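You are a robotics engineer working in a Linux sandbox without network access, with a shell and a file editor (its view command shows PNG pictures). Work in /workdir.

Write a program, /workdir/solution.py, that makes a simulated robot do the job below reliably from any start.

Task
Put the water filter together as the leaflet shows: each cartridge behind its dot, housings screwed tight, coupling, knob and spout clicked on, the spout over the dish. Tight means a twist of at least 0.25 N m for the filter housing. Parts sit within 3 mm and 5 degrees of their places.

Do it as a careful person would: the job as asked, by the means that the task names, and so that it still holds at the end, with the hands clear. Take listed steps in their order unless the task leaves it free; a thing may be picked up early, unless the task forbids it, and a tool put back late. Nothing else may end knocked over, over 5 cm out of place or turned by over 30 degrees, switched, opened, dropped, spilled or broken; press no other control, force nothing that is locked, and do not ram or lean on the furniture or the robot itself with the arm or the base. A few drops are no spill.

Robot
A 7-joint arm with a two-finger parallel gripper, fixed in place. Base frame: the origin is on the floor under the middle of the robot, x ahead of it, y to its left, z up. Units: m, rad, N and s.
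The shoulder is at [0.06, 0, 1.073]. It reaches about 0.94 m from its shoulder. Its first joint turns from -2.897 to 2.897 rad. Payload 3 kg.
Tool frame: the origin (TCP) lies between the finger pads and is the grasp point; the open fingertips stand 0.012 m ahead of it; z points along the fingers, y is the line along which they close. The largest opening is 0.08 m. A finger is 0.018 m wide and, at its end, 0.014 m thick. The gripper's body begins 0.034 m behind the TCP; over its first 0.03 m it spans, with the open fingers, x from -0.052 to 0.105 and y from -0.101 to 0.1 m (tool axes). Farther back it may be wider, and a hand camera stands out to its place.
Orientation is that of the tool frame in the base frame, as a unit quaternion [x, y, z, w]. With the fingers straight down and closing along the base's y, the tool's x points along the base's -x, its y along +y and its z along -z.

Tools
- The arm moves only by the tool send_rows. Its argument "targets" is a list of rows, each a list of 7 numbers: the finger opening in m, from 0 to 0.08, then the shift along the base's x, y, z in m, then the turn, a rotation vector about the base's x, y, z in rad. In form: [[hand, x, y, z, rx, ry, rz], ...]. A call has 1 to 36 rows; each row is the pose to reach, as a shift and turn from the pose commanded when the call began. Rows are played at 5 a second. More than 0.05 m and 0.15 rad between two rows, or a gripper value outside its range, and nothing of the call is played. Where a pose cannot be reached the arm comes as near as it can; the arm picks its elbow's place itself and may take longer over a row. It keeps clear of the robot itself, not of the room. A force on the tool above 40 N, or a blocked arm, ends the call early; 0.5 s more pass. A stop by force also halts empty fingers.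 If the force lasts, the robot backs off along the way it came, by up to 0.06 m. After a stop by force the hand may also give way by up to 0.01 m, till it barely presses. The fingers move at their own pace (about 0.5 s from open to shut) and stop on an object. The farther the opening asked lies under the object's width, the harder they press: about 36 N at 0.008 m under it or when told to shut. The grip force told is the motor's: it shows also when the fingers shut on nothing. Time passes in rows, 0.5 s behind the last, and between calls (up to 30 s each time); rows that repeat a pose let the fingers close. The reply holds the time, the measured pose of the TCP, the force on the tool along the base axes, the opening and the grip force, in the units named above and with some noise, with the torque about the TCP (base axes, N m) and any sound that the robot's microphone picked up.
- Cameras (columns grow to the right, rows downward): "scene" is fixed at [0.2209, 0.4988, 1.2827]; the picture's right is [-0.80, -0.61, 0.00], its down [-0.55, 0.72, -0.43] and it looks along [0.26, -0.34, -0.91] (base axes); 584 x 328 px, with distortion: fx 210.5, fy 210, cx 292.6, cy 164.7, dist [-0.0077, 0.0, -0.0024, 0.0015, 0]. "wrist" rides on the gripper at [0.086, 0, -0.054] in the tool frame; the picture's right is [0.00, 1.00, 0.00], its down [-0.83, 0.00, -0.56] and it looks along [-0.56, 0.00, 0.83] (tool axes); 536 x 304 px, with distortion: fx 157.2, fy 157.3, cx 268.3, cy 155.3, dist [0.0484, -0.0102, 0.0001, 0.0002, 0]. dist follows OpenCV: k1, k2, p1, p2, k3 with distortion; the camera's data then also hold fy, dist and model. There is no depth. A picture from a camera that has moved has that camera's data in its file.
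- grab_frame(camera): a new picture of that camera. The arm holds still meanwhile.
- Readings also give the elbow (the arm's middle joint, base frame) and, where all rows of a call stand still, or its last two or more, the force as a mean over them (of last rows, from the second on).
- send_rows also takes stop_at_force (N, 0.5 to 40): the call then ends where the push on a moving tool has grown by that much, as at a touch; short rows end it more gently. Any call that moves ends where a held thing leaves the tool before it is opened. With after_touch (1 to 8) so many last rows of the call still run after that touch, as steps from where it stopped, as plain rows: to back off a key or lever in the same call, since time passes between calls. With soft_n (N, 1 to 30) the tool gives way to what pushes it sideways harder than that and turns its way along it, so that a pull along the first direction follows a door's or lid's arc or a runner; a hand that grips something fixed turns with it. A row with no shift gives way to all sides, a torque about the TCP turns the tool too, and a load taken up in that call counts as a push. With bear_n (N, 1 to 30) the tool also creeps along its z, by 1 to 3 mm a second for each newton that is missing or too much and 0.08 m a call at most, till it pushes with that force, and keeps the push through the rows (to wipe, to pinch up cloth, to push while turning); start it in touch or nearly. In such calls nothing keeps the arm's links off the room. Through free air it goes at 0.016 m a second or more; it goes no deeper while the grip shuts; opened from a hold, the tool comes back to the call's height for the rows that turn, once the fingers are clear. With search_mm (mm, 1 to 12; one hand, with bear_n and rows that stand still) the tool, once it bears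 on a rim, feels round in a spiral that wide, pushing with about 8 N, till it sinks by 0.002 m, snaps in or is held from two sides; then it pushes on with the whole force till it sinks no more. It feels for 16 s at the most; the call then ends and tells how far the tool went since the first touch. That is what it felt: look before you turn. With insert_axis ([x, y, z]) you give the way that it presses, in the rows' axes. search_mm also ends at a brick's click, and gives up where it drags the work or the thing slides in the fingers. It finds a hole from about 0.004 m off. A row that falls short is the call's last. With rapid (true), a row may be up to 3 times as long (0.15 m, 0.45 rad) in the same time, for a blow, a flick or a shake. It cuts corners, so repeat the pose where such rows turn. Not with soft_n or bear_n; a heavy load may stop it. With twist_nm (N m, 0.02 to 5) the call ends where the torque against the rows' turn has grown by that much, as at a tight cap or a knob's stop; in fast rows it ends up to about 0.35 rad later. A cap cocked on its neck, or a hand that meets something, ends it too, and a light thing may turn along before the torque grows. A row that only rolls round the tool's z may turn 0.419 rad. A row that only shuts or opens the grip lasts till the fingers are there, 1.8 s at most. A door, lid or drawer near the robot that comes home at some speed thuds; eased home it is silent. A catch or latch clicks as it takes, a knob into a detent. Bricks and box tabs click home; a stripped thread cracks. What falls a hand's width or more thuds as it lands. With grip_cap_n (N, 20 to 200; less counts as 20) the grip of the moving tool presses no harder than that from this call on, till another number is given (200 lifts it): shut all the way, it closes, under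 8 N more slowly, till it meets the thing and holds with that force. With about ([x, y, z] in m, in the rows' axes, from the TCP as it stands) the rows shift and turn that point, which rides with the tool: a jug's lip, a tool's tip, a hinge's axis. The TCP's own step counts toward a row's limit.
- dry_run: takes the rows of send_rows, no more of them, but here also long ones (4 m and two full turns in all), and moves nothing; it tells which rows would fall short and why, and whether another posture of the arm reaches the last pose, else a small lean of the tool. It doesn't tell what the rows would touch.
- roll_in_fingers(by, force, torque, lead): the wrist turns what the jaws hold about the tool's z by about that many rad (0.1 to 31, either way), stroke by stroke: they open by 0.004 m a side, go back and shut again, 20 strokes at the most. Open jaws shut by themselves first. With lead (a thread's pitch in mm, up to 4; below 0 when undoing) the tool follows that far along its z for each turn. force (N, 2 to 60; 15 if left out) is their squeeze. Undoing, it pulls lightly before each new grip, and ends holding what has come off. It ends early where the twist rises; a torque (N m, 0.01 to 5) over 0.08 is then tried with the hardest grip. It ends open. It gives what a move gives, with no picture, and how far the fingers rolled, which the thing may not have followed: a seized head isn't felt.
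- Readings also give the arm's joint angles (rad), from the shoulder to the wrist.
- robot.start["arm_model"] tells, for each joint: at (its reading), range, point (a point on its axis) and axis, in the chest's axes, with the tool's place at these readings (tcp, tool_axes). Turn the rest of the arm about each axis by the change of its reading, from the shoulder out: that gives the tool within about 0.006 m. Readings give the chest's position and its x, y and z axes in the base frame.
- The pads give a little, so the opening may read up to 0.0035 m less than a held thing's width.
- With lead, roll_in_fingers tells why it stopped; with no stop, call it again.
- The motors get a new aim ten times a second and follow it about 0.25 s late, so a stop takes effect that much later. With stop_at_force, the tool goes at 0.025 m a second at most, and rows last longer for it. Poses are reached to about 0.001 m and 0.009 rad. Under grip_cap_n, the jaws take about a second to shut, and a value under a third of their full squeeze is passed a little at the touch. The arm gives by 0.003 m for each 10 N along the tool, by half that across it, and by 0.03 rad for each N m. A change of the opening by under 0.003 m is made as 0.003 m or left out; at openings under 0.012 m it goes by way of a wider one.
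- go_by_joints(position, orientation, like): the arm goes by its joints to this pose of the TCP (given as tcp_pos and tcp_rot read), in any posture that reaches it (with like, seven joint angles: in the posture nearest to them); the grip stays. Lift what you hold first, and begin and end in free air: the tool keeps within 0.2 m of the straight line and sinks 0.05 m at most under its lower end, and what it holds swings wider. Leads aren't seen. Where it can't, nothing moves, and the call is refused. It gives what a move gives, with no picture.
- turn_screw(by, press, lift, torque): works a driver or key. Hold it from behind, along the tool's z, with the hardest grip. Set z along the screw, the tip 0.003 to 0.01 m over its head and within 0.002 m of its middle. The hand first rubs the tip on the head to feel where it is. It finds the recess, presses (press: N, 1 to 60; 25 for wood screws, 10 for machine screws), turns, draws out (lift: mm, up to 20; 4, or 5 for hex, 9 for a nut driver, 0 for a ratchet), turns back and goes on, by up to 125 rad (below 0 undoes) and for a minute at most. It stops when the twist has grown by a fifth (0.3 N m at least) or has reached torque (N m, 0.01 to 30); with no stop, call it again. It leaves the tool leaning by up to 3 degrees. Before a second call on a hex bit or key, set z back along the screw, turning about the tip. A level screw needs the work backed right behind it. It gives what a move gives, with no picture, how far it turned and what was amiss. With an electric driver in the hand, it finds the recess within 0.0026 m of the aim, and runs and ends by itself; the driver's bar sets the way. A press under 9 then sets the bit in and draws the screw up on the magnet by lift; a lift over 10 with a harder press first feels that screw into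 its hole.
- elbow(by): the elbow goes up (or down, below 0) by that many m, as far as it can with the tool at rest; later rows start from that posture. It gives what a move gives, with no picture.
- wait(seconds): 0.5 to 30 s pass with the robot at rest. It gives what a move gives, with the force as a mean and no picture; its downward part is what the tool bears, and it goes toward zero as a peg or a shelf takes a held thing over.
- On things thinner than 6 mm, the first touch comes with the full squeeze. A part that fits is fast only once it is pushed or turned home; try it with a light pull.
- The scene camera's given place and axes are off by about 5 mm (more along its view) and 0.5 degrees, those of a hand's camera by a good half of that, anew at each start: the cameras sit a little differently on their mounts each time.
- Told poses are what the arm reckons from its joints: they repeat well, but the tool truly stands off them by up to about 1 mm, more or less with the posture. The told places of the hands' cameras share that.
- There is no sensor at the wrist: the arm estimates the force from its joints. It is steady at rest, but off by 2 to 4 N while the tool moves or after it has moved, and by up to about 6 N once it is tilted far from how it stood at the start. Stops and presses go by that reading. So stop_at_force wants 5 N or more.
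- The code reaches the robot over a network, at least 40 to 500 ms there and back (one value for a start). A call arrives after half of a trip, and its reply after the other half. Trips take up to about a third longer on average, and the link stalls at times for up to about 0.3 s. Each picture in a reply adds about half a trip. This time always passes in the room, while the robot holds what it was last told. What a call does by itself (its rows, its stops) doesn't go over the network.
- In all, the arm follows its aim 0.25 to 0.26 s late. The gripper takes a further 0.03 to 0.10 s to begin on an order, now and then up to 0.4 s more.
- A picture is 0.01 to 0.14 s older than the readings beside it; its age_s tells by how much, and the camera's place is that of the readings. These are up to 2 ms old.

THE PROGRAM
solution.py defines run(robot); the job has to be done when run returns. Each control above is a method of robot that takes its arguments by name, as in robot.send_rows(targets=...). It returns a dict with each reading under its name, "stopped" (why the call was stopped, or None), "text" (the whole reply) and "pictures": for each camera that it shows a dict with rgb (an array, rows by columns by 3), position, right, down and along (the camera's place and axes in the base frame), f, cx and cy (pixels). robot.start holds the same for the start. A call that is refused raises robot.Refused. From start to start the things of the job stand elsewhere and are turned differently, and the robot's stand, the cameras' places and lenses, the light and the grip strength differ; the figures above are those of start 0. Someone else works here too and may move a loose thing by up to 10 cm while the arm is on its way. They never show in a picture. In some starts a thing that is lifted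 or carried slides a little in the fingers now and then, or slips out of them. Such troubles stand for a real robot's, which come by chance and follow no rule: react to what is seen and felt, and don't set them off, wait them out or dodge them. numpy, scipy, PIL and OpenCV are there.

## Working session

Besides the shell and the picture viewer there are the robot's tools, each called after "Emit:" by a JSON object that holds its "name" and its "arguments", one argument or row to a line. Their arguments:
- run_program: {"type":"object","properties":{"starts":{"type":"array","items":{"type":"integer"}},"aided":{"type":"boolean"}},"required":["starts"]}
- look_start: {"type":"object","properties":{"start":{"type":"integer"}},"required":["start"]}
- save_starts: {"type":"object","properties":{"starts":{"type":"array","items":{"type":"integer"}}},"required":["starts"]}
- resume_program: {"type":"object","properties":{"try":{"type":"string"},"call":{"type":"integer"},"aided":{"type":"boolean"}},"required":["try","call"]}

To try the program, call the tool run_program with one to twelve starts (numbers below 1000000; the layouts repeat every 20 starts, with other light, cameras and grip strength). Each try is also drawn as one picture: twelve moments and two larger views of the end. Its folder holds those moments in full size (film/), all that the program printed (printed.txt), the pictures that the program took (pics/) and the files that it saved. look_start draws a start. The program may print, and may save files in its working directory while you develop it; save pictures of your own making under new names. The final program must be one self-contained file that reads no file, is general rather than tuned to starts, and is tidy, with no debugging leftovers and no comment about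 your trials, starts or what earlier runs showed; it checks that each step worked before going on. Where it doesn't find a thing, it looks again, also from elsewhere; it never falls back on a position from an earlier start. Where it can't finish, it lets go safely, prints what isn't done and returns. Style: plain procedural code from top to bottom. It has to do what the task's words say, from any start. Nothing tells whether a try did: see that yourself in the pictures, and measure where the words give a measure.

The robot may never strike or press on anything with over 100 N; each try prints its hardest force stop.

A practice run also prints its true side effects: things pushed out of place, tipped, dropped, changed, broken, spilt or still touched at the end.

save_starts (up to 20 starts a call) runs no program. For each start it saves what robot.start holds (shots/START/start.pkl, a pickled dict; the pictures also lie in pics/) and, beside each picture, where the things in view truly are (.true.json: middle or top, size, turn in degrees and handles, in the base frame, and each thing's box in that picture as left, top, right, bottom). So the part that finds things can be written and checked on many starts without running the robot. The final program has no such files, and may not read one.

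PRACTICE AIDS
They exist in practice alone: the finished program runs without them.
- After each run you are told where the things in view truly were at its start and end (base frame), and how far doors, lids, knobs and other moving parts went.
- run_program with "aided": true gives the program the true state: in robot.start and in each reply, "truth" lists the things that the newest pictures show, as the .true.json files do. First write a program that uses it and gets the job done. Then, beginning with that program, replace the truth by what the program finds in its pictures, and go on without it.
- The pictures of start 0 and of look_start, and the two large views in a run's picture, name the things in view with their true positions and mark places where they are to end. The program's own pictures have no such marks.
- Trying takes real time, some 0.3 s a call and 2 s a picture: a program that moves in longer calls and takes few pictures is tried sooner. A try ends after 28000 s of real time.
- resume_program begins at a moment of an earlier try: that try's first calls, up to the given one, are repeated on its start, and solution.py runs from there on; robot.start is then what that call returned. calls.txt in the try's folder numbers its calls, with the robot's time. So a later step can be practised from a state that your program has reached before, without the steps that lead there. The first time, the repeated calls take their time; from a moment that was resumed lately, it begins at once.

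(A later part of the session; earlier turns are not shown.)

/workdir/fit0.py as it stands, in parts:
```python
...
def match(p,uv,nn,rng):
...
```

```bash
cd /workdir && sed -n 262,560p src/f_job.py
```

```text
        if score > 0.6 * plain:
            return
        move(robot, pivot - rot @ plug, rot, pace=0.004, rest=2, stop_at_force=15)
    let_go(robot)
    raise Trouble("it binds in its holder")


def lift(robot):
    """Draw the part that was just gripped off its place."""
    if HAND["held"]["kind"] == "spout" and stands(HAND["held"]["home"]):
        draw_spout(robot)
    else:
        glide(robot, 0.012 * UP, pace=0.005, rest=0)


def take(robot, name):
    """Get the part upright into the fingers; one that has fallen over is stood up first."""
    for _ in range(5):
        if not HAND["held"]:
            grasp(robot, name)
            lift(robot)
        if stands(HAND["held"]["home"]):
            return
        set_down(robot)
    raise Trouble(f"the {name} won't stand")


def free_spots(held, shunned):
    """Places on and behind the trays where the held part has room to stand, each with the cost of taking it from there."""
    if held["kind"] == "spout":
        return [(WORLD["small tray"]["holder"], 0.0)]
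    spots = [place_in(WORLD[tray], np.array(local) * MM) for tray in LAYOUT for local in LAYOUT[tray].values() if not local[2]]
    spots += [place_in(WORLD["big tray"], np.array([x, y, 0])) for x, y in SPARE_SPOTS] + [middle_of(held["home"])]
    cloud, radius = cloud_without(), max(tube[4] for tube in SHAPES[held["kind"]]["tubes"] + SHAPES[held["kind"]].get("glass", []))
    if shunned is not None:
        spots = [spot for spot in spots if np.linalg.norm((spot - held["home"]["pos"])[:2]) > 0.03]
    free = []
    for spot, floor in zip(spots, floor_at(np.array(spots))):
        if np.linalg.norm(cloud[:, :2] - spot[:2], axis=1).min() > radius * MM + 0.012 and np.linalg.norm(spot[:2]) < 0.85:
            thing = make_thing(held["kind"], np.r_[spot[:2], floor])
            near = 0.0 if shunned is None else 200 * max(0.0, 0.18 - np.linalg.norm((spot - shunned)[:2]))
            free.append((thing["pos"], min(plan_take(thing, others_than())["cost"], 30) + 0.5 * (floor == TABLE) + near))
    if not free:
        raise Trouble("there is no room to set it down")
    return sorted(free, key=lambda match: match[1])[:8]


def way_out(held, rots):
    """How far the fingers have to go back before they rise: a spout that was stood up reaches over one of them."""
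    return -0.08 * unit(rots[..., 2] * [1, 1, 0]) * (held["kind"] == "spout" and abs(held["rot"][1, 0]) > 0.5)


def plan_set_down(held, cloud, shunned):
    choices = []
    for spot, cost in free_spots(held, shunned):
        for lean, height, more in ways_down(held):
            for rot in (tool_down(yaw, lean) for yaw in YAWS):
                choices.append(((spot - rot @ held["pos"]) * [1, 1, 0] + (spot[2] + height) * UP, rot, cost + more))
    if not choices:
        raise Trouble("it can't be set down as it is held")
    goals, rots, dislike = (np.array(column) for column in zip(*choices))
    opening = min(0.08, held["width"] + 0.02)
    if held["kind"] == "spout":
        backs, costs = goals + way_out(held, rots), np.full(len(goals), 30.0)
        q, index = postures(backs, rots)
        np.minimum.at(costs, index, posture_cost(q, cloud))
        balls = cloud_of(held)[:, :3]
        gaps = [np.linalg.norm((goal + balls[-30:] @ rot.T)[:, None] - cloud[:, :3], axis=2).min() for goal, rot in zip(goals, rots)]
        dislike += costs + hand_cost(backs, rots, cloud, opening, load_boxes(None)) + gap_cost(np.array(gaps) - 0.012)
    return plan_visit(goals, rots, dislike, 0.05, opening, cloud, held)


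def set_down(robot, shunned=None):
    """Stand the held part up in a free place, or the spout in its holder, and let go."""
    held = HAND["held"]
    kind, cloud = held["kind"], cloud_without()
    go_clear(robot)
    if kind in TALL:
        measure_held(look(robot))
    plan = plan_set_down(held, cloud, shunned)
    debug("SET DOWN", plan["goal"], round(plan["rot"][2, 2], 2))
    foot = plan["goal"] + plan["rot"] @ held["pos"]
    go_over(robot, plan, cloud)
    go_down(robot, plan)
    if kind not in TALL:
        move(robot, plan["goal"], plan["rot"], pace=0.004, rest=2, stop_at_force=10)
    for attempt in range(3 if kind in TALL else 0):
        for _ in range(2):
            measure_held(look(robot))
            rot = turn(np.cross((HAND["rot"] @ held["rot"])[:, 2], UP)) @ HAND["rot"]
            settle(robot, foot + 0.022 * UP - rot @ held["pos"], rot)
        touch_down(robot, 0.022)
        if kind == "spout" and foot_height() > foot[2] + 0.008:
            play(robot, np.zeros((30, 6)), bear_n=8, search_mm=6 + 3 * attempt, insert_axis=[0, 0, -1])
        if kind != "spout" or foot_height() < foot[2] + 0.008:
            break
        glide(robot, UP * 0.01, pace=0.003)
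    debug("letting go", np.round((HAND["pos"] + HAND["rot"] @ held["pos"] - foot) * 1e3, 1))
    let_go(robot)


def foot_height():
    return held_in_world(HAND["held"], HAND["pos"], HAND["rot"])["pos"][2]


def let_go(robot):
    """Open the fingers and draw them away; the part has to be looked for again."""
    held, HAND["held"] = HAND["held"], None
    WORLD[held["name"]] = dict(held_in_world(held, HAND["pos"], HAND["rot"]), lost="unseen")
    set_fingers(robot, HAND["width"] + 0.0045)
    set_fingers(robot, held["width"] + 0.02)
    if way_out(held, HAND["rot"]).any():
        HAND["plan"] = None
        glide(robot, way_out(held, HAND["rot"]), pace=0.006)
    go_clear(robot)


def swivel_spout(robot):
    """Turn the spout in its holder, so that it no longer reaches over the parts on its tray."""
    grasp(robot, "spout", False)
    held = HAND["held"]
    foot, facing = held_in_world(held, HAND["pos"], HAND["rot"])["pos"], yaw_of(held["home"])
    for spin, lean in ((0, 0), (-1.4, 0), (-2.8, 0), (-2.8, SPOUT_LEAN)):
        rot = turn(UP * (facing + spin)) @ turn([0, -lean, 0]) @ held["rot"].T
        move(robot, foot - rot @ held["pos"], rot, pace=0.004)
    HAND["held"], WORLD["spout"] = None, held_in_world(held, HAND["pos"], HAND["rot"])
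    set_fingers(robot, HAND["width"] + 0.0045)
    set_fingers(robot, grip_of("spout")["leave"])
    glide(robot, UP * 0.047, pace=0.008, rest=2)
    track_part([look(robot)], "spout", 0.008, passing=True)


def keep_held(view, thing):
    HAND["held"].update(pos=(thing["pos"] - view["tcp"]) @ view["tool"], rot=view["tool"].T @ thing["rot"])


def held_in_view(view):
    """The held part, to be told by its edges alone; what may hide it; and axes across the pads, between them and up the part."""
    held = HAND["held"]
    thing = held_in_world(held, view["tcp"], view["tool"])
    if held["kind"] != "seal":
        thing = dict(thing, kind="held", shape=shape_of(held))
    others = [WORLD["base"]] + [WORLD[name] for name in FITTED if held["kind"] != "housing"]
    between, up = view["tool"][:, 1], thing["rot"][:, 2]
    return thing, others, np.stack([unit(np.cross(between, up)), between, up], 1)


def measure_grip(view):
    """Measure where the fingers have the part while it still stands, so that its height is known."""
    before, others, axes = held_in_view(view)
    spin = {"spout": (0.003, 0.03, 0), "seal": (0.01, 0.01, 0)}.get(HAND["held"]["kind"], (0, 0, 0))
    thing = fit_thing([view], before, others, freedom((0.003, 0.001, 0), spin, axes), pivot=view["tcp"])
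    debug("grip", np.round((thing["pos"] - before["pos"]) @ view["tool"] * 1e3, 1), np.round(turn_of(thing["rot"] @ before["rot"].T) @ view["tool"], 3), round(likeness([view], thing, others), 2), held_truth(view, thing))
    keep_held(view, thing)


def measure_held(view):
    """See whether the held part has slid along the fingers or, failing that, swung between them.
    The camera looks along an upright spout, so the slide of that is left to the touch."""
    before, others, axes = held_in_view(view)
    long = grip_of(HAND["held"]["kind"])["top"] > 0.05
    along = not (HAND["held"]["kind"] == "spout" and stands(HAND["held"]["home"]))
    slides = np.outer(np.arange(-0.012, 0.0085, 0.0005) * along, axes[:, 2])
    scores = shift_scores([view], before, others, slides) * (1 - 8 * np.linalg.norm(slides, axis=1))
    thing = fit_thing([view], dict(before, pos=before["pos"] + slides[scores.argmax()]), others,
                      freedom((0, 0.0005, 0.002 * along), (0.003 * long, 0.01 * long, 0), axes), pivot=view["tcp"])
    if HAND["held"]["kind"] == "seal":
        thing = fit_thing([view], before, others, freedom((0.0003, 0.0005, 0.002), (0.02, 0.01, 0), axes), pivot=view["tcp"])
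    score = likeness([view], thing, others)
    shifts = square(0.008, 0.001) * [1, along, 0] @ axes[:, [0, 2, 1]].T
    best = (0.0, None)
    for angle in np.arange(-0.3, 0.31, 0.025 if long else 0.075):
        swing = turn(angle * axes[:, 1])
        guess = dict(before, pos=view["tcp"] + swing @ (before["pos"] - view["tcp"]), rot=swing @ before["rot"])
        scores = shift_scores([view], guess, others, shifts)
        if scores.max() > best[0]:
            best = (scores.max(), dict(guess, pos=guess["pos"] + shifts[scores.argmax()]))
    swung = fit_thing([view], best[1], others, freedom((0.001, 0.0005, 0.002 * along), (0.005, 0.05, 0), axes), pivot=view["tcp"])
    other = likeness([view], swung, others)
    if other > max(1.2 * score, 0.42):
        thing = swung
    debug("held", np.round((thing["pos"] - before["pos"]) @ view["tool"] * 1e3, 1), np.round(turn_of(thing["rot"] @ before["rot"].T) @ view["tool"], 3), round(score, 2), round(other, 2), held_truth(view, thing))
    keep_held(view, thing)


# ---------------------------------------------------------------- fitting a part

def plan_put(local, cloud):
    """The best way to bring the held part, upright, to its seat on the base."""
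    held, base = HAND["held"], WORLD["base"]
    grip = grip_of(held["kind"])
    upright = base["rot"] @ held["rot"].T
    facing = wrap(math.atan2(-upright[0, 1], upright[1, 1]) - yaw_of(base))
    spins = np.zeros(1) if held["kind"] == "spout" else YAWS - facing
    rots = turn(np.outer(spins, UP)) @ upright
    goals = place_in(base, local) - rots @ held["pos"]
    stop = NECK_TOP * (held["kind"] == "seal")
    return plan_visit(goals + stop * UP, rots, 0.4 * wrap(spins + facing) ** 2 * (len(spins) > 1), grip["hover"] - stop, grip["leave"], cloud, held)


def seat_in_view(view, kind, local):
    """Where a part's foot is to end. A cap goes by its cartridge and the grille by the dish, for these have play."""
    bearers = {"cap": CARTRIDGES, "grille": ("dish",)}.get(kind, ())
    for name in bearers:
        if name in FITTED and FITTED[name][1] == local[1]:
            lean = 0.02 * (kind == "cap")
            bearer = fit_thing([view], WORLD[name], hiders(view, name), freedom((0.001, 0.001, 0), (lean, lean, 0)))
            debug("bearer", np.round((place_in(bearer, local - FITTED[name]) - place_in(WORLD["base"], local)) * 1e3, 1))
            return place_in(bearer, local - FITTED[name])
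    return place_in(WORLD["base"], local)


def line_up(robot, local, height, slack=0.0012):
    """Bring the held part upright over its seat, height above it, by what the camera shows of both."""
    seats = []
    for attempt in range(7):
        view = look(robot)
        measure_held(view)
        if track_base(view, 0.004) > 0.02:
            raise Trouble("the base was moved")
        seats.append(seat_in_view(view, HAND["held"]["kind"], local))
        seat = np.mean([seat for seat in seats if np.linalg.norm(seat - seats[-1]) < 0.004], 0)
        held = HAND["held"]
        thing = held_in_world(held, view["tcp"], view["tool"])
        righting = np.cross(thing["rot"][:, 2], UP)
        if held["kind"] == "spout":
            righting = righting + UP * wrap(yaw_of(WORLD["base"]) - yaw_of(thing))
        rot = turn(righting) @ view["tool"]
        goal = seat + height * UP - rot @ held["pos"]
        miss = np.linalg.norm((seat - thing["pos"])[:2])
        debug("miss", np.round((seat - thing["pos"]) * 1e3, 1), np.round(righting, 3))
        goal, rot = goal + HAND["pos"] - view["tcp"], rot @ view["tool"].T @ HAND["rot"]
        if miss < slack * (1 + 0.12 * attempt) and np.linalg.norm(righting) < 0.015 + 0.003 * attempt and abs(goal[2] - HAND["pos"][2]) < 2 * slack:
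            for below in () if held["kind"] == "seal" else (0.0015, 0.003):
                move(robot, goal - below * UP, rot, pace=0.003)
            return
        settle(robot, goal, rot)
    raise Trouble("the part doesn't line up with its seat")


def gap_to(local):
    """How far the held part's foot is above its seat."""
    return foot_height() - place_in(WORLD["base"], local)[2]


def clicked():
    return "snap" in HAND["text"] or "click" in HAND["text"]


def touch_down(robot, depth):
    """Go down slowly till the push has grown by 10 N, at most by depth and what the arm gives. Tells of a click."""
    glide(robot, -UP * (depth + 0.006), pace=0.003, rest=2, stop_at_force=10)
    return clicked()


def push_home(robot, force):
    """From a light touch, push harder step by step, till a click or up to force, and ease off. Tells of a click."""
    start, light, aim = HAND["pos"][2], HAND["force"][2], 0.0
    heard = False
    while aim < 0.03 and not heard and HAND["force"][2] - light < force - 2 and np.linalg.norm(HAND["force"]) < 33.5:
        step = 0.003 if HAND["force"][2] - light < force - 20 else 0.0013
        if glide(robot, -UP * step, pace=0.0013, rest=2, stop_at_force=40):
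            return clicked()
        aim += step
        heard = clicked()
    glide(robot, UP * (aim - start + HAND["pos"][2]), pace=0.003, rest=2)
    return heard


def feel_slide(local):
    """The spout rests on the rim of its socket; that tells how far it reaches out of the fingers."""
    held, gripped = HAND["held"], grip_of("spout")["height"]
    axis = held["rot"][:, 2]
    reach = np.clip(gap_to(local) - SOCKET_TOP - held["pos"] @ axis, gripped - 0.001, gripped + 0.014)
    debug("felt", gap_to(local) * 1e3, reach * 1e3)
    held["pos"] = held["pos"] - (reach + held["pos"] @ axis) * axis


def insert(robot, local):
    """Lower the held part into its seat; tells of a click."""
    kind = HAND["held"]["kind"]
    grip = grip_of(kind)
    rim = {"housing": 0.0135, "spout": 0.0125}.get(kind, 0.0095 if grip["push"] > 15 else 0.0029)
    for attempt in range(3):
        line_up(robot, local, 0.026 if kind == "housing" else grip["hover"])
        heard = touch_down(robot, gap_to(local))
        debug("gap", gap_to(local) * 1e3)
        if gap_to(local) > rim and attempt and kind not in CARTRIDGES + ("seal",):
            play(robot, np.zeros((30, 6)), bear_n=10, search_mm=3)
            debug("gap after search", gap_to(local) * 1e3)
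        if rim < gap_to(local) < 0.015 and kind in CARTRIDGES:
            push_home(robot, 28)
            debug("gap after pushing on", gap_to(local) * 1e3)
            if gap_to(local) < 0.007:
                return False
        if gap_to(local) < rim:
            if grip["push"] > 15 and not heard:
                heard = push_home(robot, grip["push"])
                debug("gap after push", gap_to(local) * 1e3, heard)
```

```bash
cd /workdir && cat src/e_track.py
```

```text
# ---------------------------------------------------------------- keeping track of the things

FITTED = {}
MISSED = set()
CARTRIDGES = ("sediment", "carbon", "ceramic")
TALL = CARTRIDGES + ("housing", "spout")
# The likeness below which a thing doesn't count as seen.
FAINT = {"dish": 0.3, "grille": 0.23, "housing": 0.33, "spout": 0.38, "base": 0.27, "sediment": 0.36}


def seen(thing, score):
    return score > FAINT.get(thing["kind"], 0.4)


def assembly():
    """The base and the parts on it as one thing."""
    shape = dict(SHAPES["base"], tubes=list(SHAPES["base"]["tubes"]))
    for name, local in FITTED.items():
        x, y, z = local / MM
        shape["tubes"] += [(x, y, z + foot, z + top, *rest) for _, _, foot, top, *rest in shape_of(WORLD[name])["tubes"]]
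    return dict(WORLD["base"], shape=shape)


def set_base(base):
    WORLD["base"] = make_thing("base", base["pos"], base["rot"])
    for name, local in FITTED.items():
        WORLD[name] = make_thing(WORLD[name]["kind"], place_in(base, local), base["rot"])


def hiders(view, *names):
    """What may stand in front of the named things in the view."""
    things = [thing for thing in others_than(*names) if thing["kind"] in PAINT and "lost" not in thing]
    return things + ([held_in_world(HAND["held"], view["tcp"], view["tool"])] if HAND["held"] else [])


def offset_between(base, other):
    return np.linalg.norm(place_in(base, SOCKET) - place_in(other, SOCKET)) + np.linalg.norm(base["pos"] - other["pos"])


def track_base(view, reach, *ignored):
    """Find the base anew, if the view shows enough of it; gives how far it was from where it was thought to be.
    A faint likeness is enough right at its place, when no view from above shows a much better one round about."""
    before, others = assembly(), hiders(view, "base", *FITTED, *ignored)
    if len(seen_edges(view, before, others)[0]) < 18:
        return 0.0
    base, score = locate([view], before, others, reach)
    debug("base", np.round((base["pos"] - before["pos"])[:2] * 1e3, 1), round(math.degrees(wrap(yaw_of(base) - yaw_of(before))), 2), round(score, 2))
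    if not seen(base, score) and view["eye"][2] > OVER_ALL:
        turned = [dict(before, rot=turn(UP * angle) @ before["rot"]) for angle in np.arange(-0.4, 0.41, 0.08)]
        moved, better = max((search([view], guess, others, 0.11) for guess in turned), key=lambda match: match[1])
        debug("BASE SEARCHED", moved["pos"], better)
        if seen(moved, better) and better > 1.5 * score:
            base, score = moved, better
    if not seen(base, score * (1.4 if offset_between(base, before) < 0.008 else 1)):
        raise Trouble("the base isn't to be seen")
    set_base(base)
    return offset_between(base, before)


def floor_at(spots):
    """The height of the table, a tray's floor or the base's top under each spot."""
    floor = np.full(len(spots), TABLE)
    for tray in LAYOUT:
        floor[np.abs(((spots - WORLD[tray]["pos"]) @ WORLD[tray]["rot"])[:, :2]).max(1) < 0.123] += TRAY_FLOOR
    local = (spots - WORLD["base"]["pos"]) @ WORLD["base"]["rot"] / MM
    for low, high in SHAPES["base"]["boxes"]:
        floor[((local > low) & (local < high))[:, :2].all(1)] = TABLE + high[2] * MM
    return floor


def ground_under(thing):
    """The height at which the thing's foot stands at its place: on the floor there, or on its rails."""
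    rests = [0]
    for tray, parts in LAYOUT.items():
        local = (thing["pos"] - WORLD[tray]["pos"]) @ WORLD[tray]["rot"] / MM
        rests += [z for name, (x, y, z) in parts.items() if name.split()[0] == thing["kind"]
                  and math.hypot(local[0] - x, (local[1] - y) * (0.3 if thing["kind"] == "seal" else 1)) < 13]
    return floor_at(thing["pos"][None])[0] + max(rests) * MM


def stands(thing):
    return tilt_of(thing) < (0.25 if thing["kind"] == "spout" else 0.05)


def track_part(views, name, reach, passing=False):
    """Find a loose part anew, near its place or else round about; gives whether it was seen, and marks it as lost if not.
    A faint likeness is enough right at its place, or in passing."""
    before, others = WORLD[name], hiders(views[0], name)
    thing, score = locate(views, before, nearby(others, before, views), reach if stands(before) else 0.016)
    debug("part", name, np.round((thing["pos"] - before["pos"])[:2] * 1e3, 1), round(score, 2))
    if seen(thing, 1.7 * score) and np.linalg.norm(thing["pos"] - before["pos"]) < 0.003:
        WORLD[name] = thing
        return True
    if passing and seen(thing, 1.7 * score) and not seen(thing, score):
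        return True
    if not seen(thing, score) and stands(before):
        moved, _ = search(views, before, others, 0.11)
        moved, better = locate(views, dict(moved, pos=np.r_[moved["pos"][:2], ground_under(moved)]), others, 0.01)
        debug("SEARCHED", name, np.round((moved["pos"] - before["pos"]) * 1e3, 1), round(score, 2), round(better, 2))
        if better > 1.5 * score:
            thing, score = moved, (0.75 if passing else 0.9) * better
    found = seen(thing, score if stands(before) else 1.3 * score)
    WORLD[name] = thing if found else dict(before, lost="unseen")
    return found


def track_around(view, spot, *ignored):
    """Follow the loose parts near the spot, so that the hand keeps clear of any that were moved."""
    for name, thing in list(WORLD.items()):
        if (thing["kind"] in PAINT and name not in ("base", *FITTED, *ignored, *MISSED) and "lost" not in thing
                and np.linalg.norm((thing["pos"] - spot)[:2]) < 0.26 and well_shown(view, name)):
            track_part([view], name, 0.004, passing=True)


def well_shown(view, name):
    thing = WORLD[name]
    shown = len(seen_edges(view, thing, nearby(hiders(view, name), thing, [view]))[0])
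    points = outline(thing, view["eye"])[0]
    return shown > 0.7 * (~covered(points, view["eye"], thing, -0.3)).sum()


def look_from(robot, pos, yaw, lean=0.0):
    """Take a picture from about this pose."""
    cloud = cloud_without()
    choices = [(spin, shift) for spin in (0, 0.3, -0.3) for shift in np.vstack([np.zeros(3), circle(0.06, 6), 0.06 * UP])]
    plan = plan_visit(np.array([pos + shift for _, shift in choices]), np.array([tool_down(yaw + spin, lean) for spin, _ in choices]),
                      np.array([abs(spin) + 10 * np.linalg.norm(shift) for spin, shift in choices]), 0.0, 0.08, cloud, HAND["held"])
    go_over(robot, plan, cloud)
    if np.linalg.norm(plan["hover"] - plan["top"]) > 0.001:
        go_down(robot, plan)
    return look(robot)


def bearing_of(pos):
    return math.atan2(pos[1] - ARM["point"][0, 1], pos[0] - ARM["point"][0, 0])


def survey(robot):
    """Find the base, the trays and the leaflet from high above."""
    move(robot, np.r_[HAND["pos"][:2], 1.1])
    views = []
    for radius, lean, bearings in ((0.36, -0.15, (-0.45, 0.15, 0.75, 1.35)), (0.46, 0.0, (-1.2, -0.5, 0.2, 0.9, 1.6))):
        for bearing in sorted(bearings, reverse=bool(bearing_of(HAND["pos"]) > 0.45)):
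            views.append(look_from(robot, ARM["point"][0] * [1, 1, 0] + radius * heading(bearing) + 1.1 * UP, bearing, lean))
        found = {"base": find_marks(views, "base", np.arange(0, 2 * math.pi, 0.05))}
        found.update({tray: find_marks(views, tray, yaw_of(found["base"][0]) + np.arange(-1, 1, 0.05)) for tray in LAYOUT})
        debug("marks", {name: round(score, 2) for name, (_, score) in found.items()})
        if all(score > 0.8 for _, score in found.values()):
            break
    for name, (thing, score) in found.items():
        if score < 0.62:
            raise Trouble(f"the {name} wasn't found")
        WORLD[name] = locate(views, thing, [])[0]
    set_leaflet(views)
    for tray in LAYOUT:
        lay_out(tray)
    return views


def set_leaflet(views):
    """Where the leaflet isn't made out, the room right behind the base is kept clear."""
    leaflet, score = find_leaflet(views, WORLD["base"])
    debug("leaflet", score)
    WORLD["leaflet"] = leaflet if score > 0.8 else make_thing("leaflet", place_in(WORLD["base"], np.array([0.06, 0, 0])), WORLD["base"]["rot"])


def lay_out(tray):
    for name, local in LAYOUT[tray].items():
        lean = turn([0, -SPOUT_LEAN if name == "spout" else 0, 0])
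        WORLD[name] = make_thing(name.split()[0], place_in(WORLD[tray], np.array(local) * MM) + TRAY_FLOOR * UP, WORLD[tray]["rot"] @ lean)


def study_base(robot, far_views):
    """Look at the base from several sides. That tells where the camera truly sits on the hand, and shows the dots."""
    views = []
    for local, spin, lean in (((-40, -15, 250), 0, 0.1), ((-40, -60, 230), -1.1, 0), ((-40, 30, 230), 1.1, 0),
                              ((-20, -60, 100), 0, 0), ((-70, 0, 110), 0, 0.25)):
        views.append(look_from(robot, place_in(WORLD["base"], np.array(local) * MM), yaw_of(WORLD["base"]) + spin, lean))
        track_base(views[-1], 0.012)
        views[-1]["base"] = WORLD["base"]["pos"]
    views = [view for view in views if np.linalg.norm(view["base"] - WORLD["base"]["pos"]) < 0.025]
    base = fit_thing(views, WORLD["base"], [], TURNING, reaches=(8, 6, 4, 3, 2, 1.5, 1.25), calibrate=True)
    debug("camera", np.round(CAMERA["error"] * [1e3, 1e3, 1e3, 57.3, 57.3, 57.3], 2))
    set_base(base)
    set_leaflet([aim_view(view) for view in far_views[:4] + views[:3]])
    return views[-1]


def shade(view, points, white):
    """How much darker and how much more orange the points are than the white ones."""
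    red, green, blue = np.log(np.median(sample(view["image"], project(view, points)), 0) + 8) \
        - np.log(np.median(sample(view["image"], project(view, white)), 0) + 8)
    return np.array([-(red + green + blue) / 3, red - blue])


def match_colours(shades):
    """Which cartridge each of three shades stands for: the most orange is ceramic, the darker of the others carbon."""
    debug("shades", np.round(np.array(shades, float), 2))
    ceramic = max(range(3), key=lambda i: shades[i][1])
    sediment, carbon = sorted(set(range(3)) - {ceramic}, key=lambda i: shades[i][0])
    return {"sediment": sediment, "carbon": carbon, "ceramic": ceramic}


def read_dots(view):
    """For each cartridge, the neck behind its dot."""
    base = WORLD["base"]
    middles = [dot.mean(0) for dot in DOTS]
    inner = [place_in(base, (middle + 0.4 * (dot - middle)) * MM) for dot, middle in zip(DOTS, middles)]
    beside = [place_in(base, (middle + np.array([[0, -18, 0], [0, 18, 0]])) * MM) for middle in middles]
    return match_colours([shade(view, points, white) for points, white in zip(inner, beside)])


def study_tray(robot, tray, far_views):
    """Find the parts on a tray from close by."""
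    middle = WORLD[tray]["pos"]
    facing = yaw_of(WORLD[tray])
    view = look_from(robot, np.r_[middle[:2] - 0.02 * heading(facing)[:2], 0.98], facing + wrap(bearing_of(middle) - facing) / 2, -0.1)
    WORLD[tray] = locate([view] + far_views, WORLD[tray], [])[0]
    lay_out(tray)
    laid = [WORLD[name]["pos"] for name in LAYOUT[tray]]
    if sum(track_part([view], name, 0.01, passing=True) for name in LAYOUT[tray]) < 6:
        raise Trouble(f"the parts on the {tray} weren't found")
    WORLD[tray]["pos"] = WORLD[tray]["pos"] + np.median([WORLD[name]["pos"] - pos for name, pos in zip(LAYOUT[tray], laid)], 0)
    if "spout" in LAYOUT[tray]:
        WORLD[tray]["holder"] = WORLD["spout"]["pos"]
    else:
        things = [WORLD[name] for name in CARTRIDGES]
        fronts = [thing["pos"] + 0.0175 * unit((view["eye"] - thing["pos"]) * [1, 1, 0]) for thing in things]
        shades = [shade(view, front + np.outer(np.linspace(0.025, 0.07, 9), UP), place_in(thing, CARTRIDGE_TOP[1] * MM))
                  for front, thing in zip(fronts, things)]
        for name, i in match_colours(shades).items():
            WORLD[name] = dict(things[i], kind=name)


# ---------------------------------------------------------------- finding a part that has fallen

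# The tilts (rad) in which a part may come to rest.
LYING, OVERTURNED = math.pi / 2, math.pi
TILTS = {"seal": (0, 0.25, 0.5), "dish": (0, 0.25, OVERTURNED), "grille": (0, 0.25), "spout": (LYING, -LYING),
         "knob": (0, LYING, OVERTURNED), "cap": (0, LYING, OVERTURNED)}
TUMBLING = freedom((0.005, 0.005, 0.005), (0.08, 0.08, 0.15))
SEARCH_SPOTS = [("base", -0.03, 0), ("small tray", 0, 0), ("big tray", 0, 0), ("big tray", 0.22, 0.1), ("big tray", 0.05, 0.3),
                ("small tray", 0.22, 0), ("base", -0.25, -0.1), ("big tray", -0.25, 0), ("base", 0.18, 0), ("small tray", 0, -0.28)]
MISTAKEN = []
BARE_SPOUT = {"wires": [(path([[0, 0, 0]] + SPOUT_BENDS, 5), 6.0)]}


def middle_of(thing):
    balls = cloud_of(thing)[:, :3]
    return (balls.min(0) + balls.max(0)) / 2


def lowest_of(thing):
    balls = cloud_of(thing)
    return (balls[:, 2] - balls[:, 3]).min()


def rest_poses(kind):
    """The part in each pose of rest, on a floor through the origin."""
    poses = []
    for tilt in TILTS.get(kind, (0, LYING)):
        count = 1 if abs(math.sin(tilt)) < 0.1 else 36 if kind in TALL else 10
        for yaw in np.arange(count) * 2 * math.pi / count:
            thing = dict(make_thing(kind, np.zeros(3), turn(UP * yaw) @ turn([tilt, 0, 0])), shape=BARE_SPOUT if kind == "spout" else None)
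            foot = -np.r_[middle_of(thing)[:2], lowest_of(thing)]
            lifts = (0, 0.008, 0.016) if tilt == 0 and kind in ("seal", "grille") else (0,)
            poses += [dict(thing, pos=foot + lift * UP) for lift in lifts]
    return poses


def blot_out(view, others, blur):
    """The view without the other parts and the edges of the trays and the base; blurred, near misses count too."""
    free, lines = np.ones((2,) + view["level"].shape, np.float32)
    for other in others:
        if other["kind"] in ("base", *LAYOUT):
            edges = [outline(other, view["eye"])[0]]
            for low, high in shape_of(other)["boxes"]:
                for z in (low[2], high[2]):
                    corners = [[low[0], low[1], z], [low[0], high[1], z], [high[0], high[1], z], [high[0], low[1], z]]
                    edges.append(place_in(other, path(loop(corners), 3) * MM))
            edges = np.vstack(edges)
            balls, mask = np.c_[edges, np.zeros(len(edges))][~covered(edges, view["eye"], other, -0.3)], lines
        else:
            balls, mask = cloud_of(other), free
        sizes = (balls[:, 3] + 0.006) * view["focal"][0] / ((balls[:, :3] - view["eye"]) @ view["axes"][:, 2]).clip(0.05)
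        for (x, y), size in zip(project(view, balls[:, :3]), sizes if mask is free else sizes.clip(0, 4)):
            cv2.circle(mask, (round(x), round(y)), round(size), 0.0 if mask is free else 0.15, -1)
    if not blur:
        return dict(view, crisp=[slope * lines[:, :, None] for slope in view["crisp"]])
    image = cv2.GaussianBlur(view["image"], (0, 0), blur)
    return dict(view, crisp=[slope * (free * lines)[:, :, None] for slope in slopes(image - 0.8 * cv2.GaussianBlur(image, (0, 0), 5.0))],
                tints={tint: cv2.GaussianBlur(level * free, (0, 0), blur) for tint, level in view["tints"].items()})


def search_poses(views, last, others, spot, reach, step):
    """Look for a part in any pose on the floor round the spot, or upright on something under the place where it last
    was. Gives the matches with their likeness, the best first."""
    blots = [other for other in others if (last["kind"], other["kind"]) != ("seal", "base")]
    blurred, sharp = ([blot_out(view, blots, blur) for view in views] for blur in (1.2, 0))
    tile, poses = square(8 * step, step), rest_poses(last["kind"])
    guesses = [(dict(last, pos=np.r_[last["pos"][:2], z]), tile / 3) for z in np.arange(TABLE, TABLE + 0.135, step) if tilt_of(last) < 0.5]
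    for middle in square(reach, 17 * step) + spot * [1, 1, 0]:
        shifts = tile + np.outer(floor_at(middle + tile) - TABLE, UP)
        guesses += [(dict(pose, pos=pose["pos"] + middle + TABLE * UP), shifts) for pose in poses]
    found = []
    for guess, shifts in guesses:
        scores = shift_scores(blurred, guess, [], shifts)
        found.append((dict(guess, pos=guess["pos"] + shifts[scores.argmax()]), scores.max()))
    fits, middles = [], np.zeros((0, 3))
    for guess, _ in sorted(found, key=lambda match: -match[1]):
        if len(fits) < 24 and (np.linalg.norm(middles - middle_of(guess), axis=1) < 0.03).sum() < (6 if reach else 16):
            middles = np.vstack([middles, middle_of(guess)])
            near = nearby([other for other in others if other["kind"] in PAINT], guess, views)
            thing = fit_thing(views, guess, near, TUMBLING, middles[-1], (4, 3, 2, 1.5, 1.25))
            fits.append((thing, likeness(sharp, thing, near) * plausibility(thing)))
    return sorted(fits, key=lambda match: -match[1])


def plausibility(thing):
    """Long parts seldom come to lie on the base. Overturned, a dish shows a part of its edges, and a cap more of them."""
    if thing["kind"] in TALL and tilt_of(thing) > 1 and floor_at(middle_of(thing)[None])[0] > TABLE + 0.02:
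        return 0.7
    return 1.0 if tilt_of(thing) < 2.6 else 0.93 if thing["kind"] == "dish" else 1.07


def level_off(views, thing, others):
    """A part that seems a little tilted is taken to stand level if that explains the views about as well."""
    if tilt_of(thing) > 0.5:
        return thing
    if thing["kind"] == "spout":
        return make_thing("spout", np.r_[thing["pos"][:2], ground_under(thing)], thing["rot"])
    level = fit_thing(views, make_thing(thing["kind"], thing["pos"]), others, freedom((0.005, 0.005, 0.005)))
    for ground in (ground_under(level), floor_at(level["pos"][None])[0]):
        if abs(level["pos"][2] - ground) < 0.004:
            level = fit_thing(views, dict(level, pos=np.r_[level["pos"][:2], ground]), others, STANDING)
    return level if tilt_of(thing) < 0.1 or likeness(views, level, others) > 0.85 * likeness(views, thing, others) else thing


def look_round(robot, spot, height, lean):
    """Pictures of the spot from three sides."""
    out = (spot - ARM["point"][0]) * [1, 1, 0]
    over = ARM["point"][0] * [1, 1, 0] + unit(out) * np.clip(np.linalg.norm(out), 0.33, 0.74) + height * UP
    return [look_from(robot, over, bearing_of(spot) + spin, lean) for spin in (-1.0, 0.0, 1.0)]


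def look_close(robot, name, guess):
    """Look from close by where a lost part may be; gives whether it is there."""
    middle = middle_of(guess)
    WORLD[name] = dict(guess, lost="unseen")
    views = look_round(robot, middle, middle[2] + (0.15 if guess["kind"] in TALL else 0.085), 0.0)
    thing, score = search_poses(views, guess, [other for other in others_than() if "lost" not in other], middle, 0, 0.003)[0]
    debug("NEAR", name, middle_of(thing), round(math.degrees(tilt_of(thing))), score, lost_truth(name))
    if seen(thing, score):
        thing.pop("lost", None)
        WORLD[name] = level_off(views, thing, nearby(hiders(views[0], name), thing, views))
        debug("FOUND", name, WORLD[name]["pos"], round(math.degrees(tilt_of(WORLD[name]))))
    return seen(thing, score)


def find_again(robot, name, widely):
    """Look for a lost part where it last was, then from high above and at the likely matches; gives whether it was found."""
    last = WORLD[name]
    go_clear(robot)
    set_fingers(robot, 0.08)
    if last["lost"] == "unseen" and look_close(robot, name, last):
        return True
    spots = [middle_of(last)] + sorted((place_in(WORLD[tray], np.array([x, y, 0])) for tray, x, y in SEARCH_SPOTS if widely),
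                                       key=lambda spot: np.linalg.norm(spot - last["pos"]))
    wrong = list(MISTAKEN)
    for spot in spots:
        views = look_round(robot, spot, 1.0, -0.15)
        track_around(views[1], spot)
        tries = 0
        for guess, score in search_poses(views, last, [other for other in others_than() if "lost" not in other], spot, 0.2, 0.006):
            if tries < 2 and seen(guess, 1.35 * score) and all(np.linalg.norm(middle_of(guess) - place) > 0.03 for place in wrong):
                debug("FAR", name, middle_of(guess), round(math.degrees(tilt_of(guess))), score, lost_truth(name))
                if look_close(robot, name, guess):
                    return True
                tries += 1
                wrong.append(middle_of(guess))
    return False


def find_lost(robot, wanted):
    """Look for the lost parts. If the wanted one isn't found it is struck off; the others wait for their turn."""
    for name in list(WORLD):
        last = WORLD[name]
        if "lost" in last and not find_again(robot, name, name == wanted):
            WORLD[name] = make_thing(last["kind"], last["pos"], last["rot"])
            MISSED.add(name)
            if name == wanted:
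                del WORLD[name]
                raise Trouble("it isn't to be found")
```

```bash
cd /workdir && cat src/z_dev.py; ls runs; cat sm.sh; ls runs/040* | head -20
```

```text
import pickle, time
DEV = {"n": 0, "truth": None, "t0": time.time(), "halt": 0}
def fmt(x):
    if isinstance(x, np.ndarray): return str(np.round(x, 4).tolist())
    if isinstance(x, (float, np.floating)): return "%.4g" % x
    return str(x)
LOG = open("log.txt", "w", buffering=1)
def debug(*a): print("   ", *[fmt(x) for x in a], file=LOG)
KNOWN = ("clock", "tcp_", "wrist_force", "torque", "width", "gripper_force", "joint", "elbow", "chest")
class Spy:
    def __init__(s, robot): s.r = robot; s.start = robot.start; s.Refused = robot.Refused; s.calls = 0; DEV["truth"] = robot.start.get("truth")
    def __getattr__(s, name):
        def call(**kw):
            r = getattr(s.r, name)(**kw); s.calls += 1
            if r.get("truth"): DEV["truth"] = r["truth"]
            if name == "grab_frame":
                p = dict(r["pictures"][kw["camera"]]); p["rgb"] = cv2.imencode(".png", p["rgb"])[1]
                pickle.dump(dict(p=p, width=HAND.get("width"), world=WORLD, fitted=FITTED, err=CAMERA["error"], held=HAND.get("held"), truth=r.get("truth"), at=CAMERA["at"], axes=CAMERA["axes"]), open("p%04d.pkl" % s.calls, "wb"))
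                print("#%d look" % s.calls, file=LOG)
            elif "tcp_pos" in r:
                extra = " | ".join(l for l in r["text"].split("\n") if not l.startswith(KNOWN))
                print("#%d %s %s t%.0f p%s F%s T%s w%s q%s %s" % (s.calls, name[:5], {k: v for k, v in kw.items() if k not in ("targets", "position", "orientation", "like")} or "", r["clock"], r["tcp_pos"], r["wrist_force"], r["torque"], r["width"], np.round(r["joint angles"], 1).tolist() if name != "send_rows" else "", extra), file=LOG)
                if r["clock"] > DEV.get("cap", 2500): raise SystemExit("time cap")
            return r
        return call
NAMES = {"water filter base": "base", "housing seal": "seal", "sediment cartridge": "sediment", "carbon cartridge": "carbon", "ceramic cartridge": "ceramic", "cartridge cap": "cap", "drip dish": "dish", "drip grille": "grille", "filter housing": "housing", "inlet coupling": "coupling"}
BASES = [[0.464, 0.142], [0.49, 0.143], [0.551, 0.141], [0.396, 0.464], [0.505, 0.289], [0.429, 0.139], [0.584, 0.148], [0.404, 0.243], [0.421, 0.429], [0.579, 0.298], [0.451, 0.155], [0.436, 0.255], [0.601, 0.207], [0.501, 0.308], [0.547, 0.14], [0.565, 0.154], [0.502, 0.143], [0.516, 0.255], [0.457, 0.159], [0.401, 0.295]]
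def held_truth(view, thing):
    kind = HAND["held"]["kind"]
    ts = [t for t in DEV["truth"] or [] if NAMES.get(t["name"], t["name"].split()[-1]) == kind]
    if not ts or kind == "spout": return ""
    mid = place_in(thing, UP * grip_of(kind)["top"] / 2)
    t = min(ts, key=lambda t: np.linalg.norm(t["centre"] - mid))
    return "T" + str(np.round((t["centre"] - mid) @ view["tool"] * 1e3, 1).tolist()).replace(" ", "") + str(t["tilt"])
def lost_truth(name):
    kind = name.split()[0]
    known = [middle_of(o) for o in others_than(name) if o["kind"] == kind]
    return [(t["centre"], t["tilt"]) for t in DEV["truth"] or [] if NAMES.get(t["name"], "") == kind and all(np.linalg.norm(t["centre"] - k) > 0.015 for k in known)]
def seal_truth(tag, local):
    seat = place_in(WORLD["base"], local)
    debug(tag, [(np.round((t["centre"] - seat) * 1e3 - [0, 0, 2], 0).tolist(), t["tilt"]) for t in DEV["truth"] or [] if "seal" in t["name"] and np.linalg.norm(t["centre"] - seat) < 0.04])
def dev_steps(steps, robot):
    layout = int(np.linalg.norm(np.array(BASES) - place_in(WORLD["base"], np.array([-0.0325, -0.013, 0]))[:2], axis=1).argmin())
    want = SUBSET.get(layout)
    debug("layout", layout, want)
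    DEV["layout"] = layout
    if want is None: return steps
    if isinstance(want, int): return [(n, l) for n, l in steps if l[1] == NECKS[want][1] or n == "spout"]
    return [(n, l) for n, l in steps if n.split()[0] in want]
SUBSET = {}
002_start1
003_start0
004_start0
005_start0
006_start0
007_start0
008_start0
009_start0
010_start0
011_start0
012_start0
013_start0
014_start0
015_start0
016_start0
017_start0
018_start0
019_start0
020_start0
021_start0
022_start11
022_start14
022_start3
022_start5
022_start7
022_start9
023_start0
024_start0
025_start0
026_start0
026_start11
026_start14
026_start3
026_start7
026_start9
027_start0
027_start11
027_start3
027_start7
027_start9
028_start0
028_start3
028_start7
028_start9
029_start1
029_start10
029_start11
029_start2
029_start4
029_start5
029_start6
029_start8
030_start10
030_start11
030_start19
030_start6
030_start8
031_start0
031_start14
031_start15
031_start2
032_start0
032_start1
032_start14
032_start16
032_start2
032_start4
032_start5
032_start6
033_start20
033_start23
033_start27
033_start29
033_start30
033_start31
033_start32
033_start33
033_start35
033_start37
033_start38
033_start39
034_start40
034_start41
034_start42
034_start44
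034_start45
034_start47
034_start48
034_start49
034_start52
034_start54
034_start56
034_start59
035_start61
035_start62
035_start63
035_start64
035_start65
035_start66
035_start67
035_start68
035_start69
035_start74
035_start76
035_start79
036_start74
036_start80
036_start82
036_start85
036_start88
036_start90
036_start97
036_start99
037_start100
037_start101
037_start102
037_start103
037_start104
037_start105
037_start106
037_start107
037_start108
037_start109
037_start110
037_start111
040_start100
040_start108
040_start41
040_start42
040_start43
040_start44
040_start45
040_start58
#!/bin/bash
# summary of a run's log: debug lines only
f=$(ls -d runs/$1*)/log.txt
awk -v from="$2" 'BEGIN{on=(from=="")} index($0,"===== " from){on=1} on' $f | grep -v '^#.*' | grep -Ev "^    (${X:-part|travel|plan}) " | sed 's/^    //' | tr '\n' ';' | sed 's/=====/\n==/g' | cut -c1-${W:-900}; echo
runs/040_start100:
calls.txt
film
film.png
log.txt
p0004.pkl
p0007.pkl
p0010.pkl
p0013.pkl
p0016.pkl
p0019.pkl
p0022.pkl
p0027.pkl
p0033.pkl
p0037.pkl
p0040.pkl
p0044.pkl
p0048.pkl
p0053.pkl
p0060.pkl
```

```bash
cd /workdir && cat > t.py <<'E'
import glob,re,ast,numpy as np,collections
rows=[];tot=collections.Counter()
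for f in sorted(glob.glob('runs/03[3-6]*/log.txt')+glob.glob('runs/040*/log.txt')):
    part=None;last=None
    for l in open(f):
        l=l.strip()
        if l.startswith('====='): part=l[6:]
        if l.startswith('#') and 'look' in l: n=l.split()[0]
        m=re.match(r'held (\[.*?\]) (\[.*?\]) (\S+) (\S+) ?(T.*)?',l)
        if m:
            d=ast.literal_eval(m[1]);r=ast.literal_eval(m[2]);s=float(m[3]);o=float(m[4])
            tot[part.split()[0]]+=1
            if o>max(1.2*s,0.42): rows.append((part,f[5:-8],n,d,r,s,o,m[5],last))
            last=m[5]
print(tot)
for r in sorted(rows): print(*r)
E
python t.py
```

```text
Counter({'housing': 298, 'seal': 260, 'cap': 204, 'spout': 194, 'grille': 127, 'dish': 122, 'knob': 102, 'coupling': 77, 'sediment': 73, 'carbon': 69, 'ceramic': 60})
grille 035_start74 #161 [1.8, 0.0, -0.3] [-0.0, 0.065, 0.0] 0.31 0.47 T[-0.9,-0.1,1.2]3 T[1.5,-0.1,0.3]0
grille 036_start74 #136 [0.8, -0.0, -0.1] [-0.0, 0.065, 0.0] 0.36 0.48 T[-1.6,-0.1,1.0]3 T[-0.7,0.4,-0.1]0
knob 040_start58 #121 [-9.0, -0.0, 5.0] [0.0, -0.221, 0.0] 0.36 0.46 None T[-1.2,-1.8,-0.3]1
knob 040_start58 #294 [-3.3, 0.5, 1.9] [-0.001, -0.02, 0.0] 0.36 0.46 None None
seal 3 035_start68 #438 [-0.2, -0.1, 2.9] [-0.0, -0.002, -0.0] 0.22 0.78 T[-0.4,-0.1,-0.3]0 T[-1.4,0.5,-0.1]0
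```

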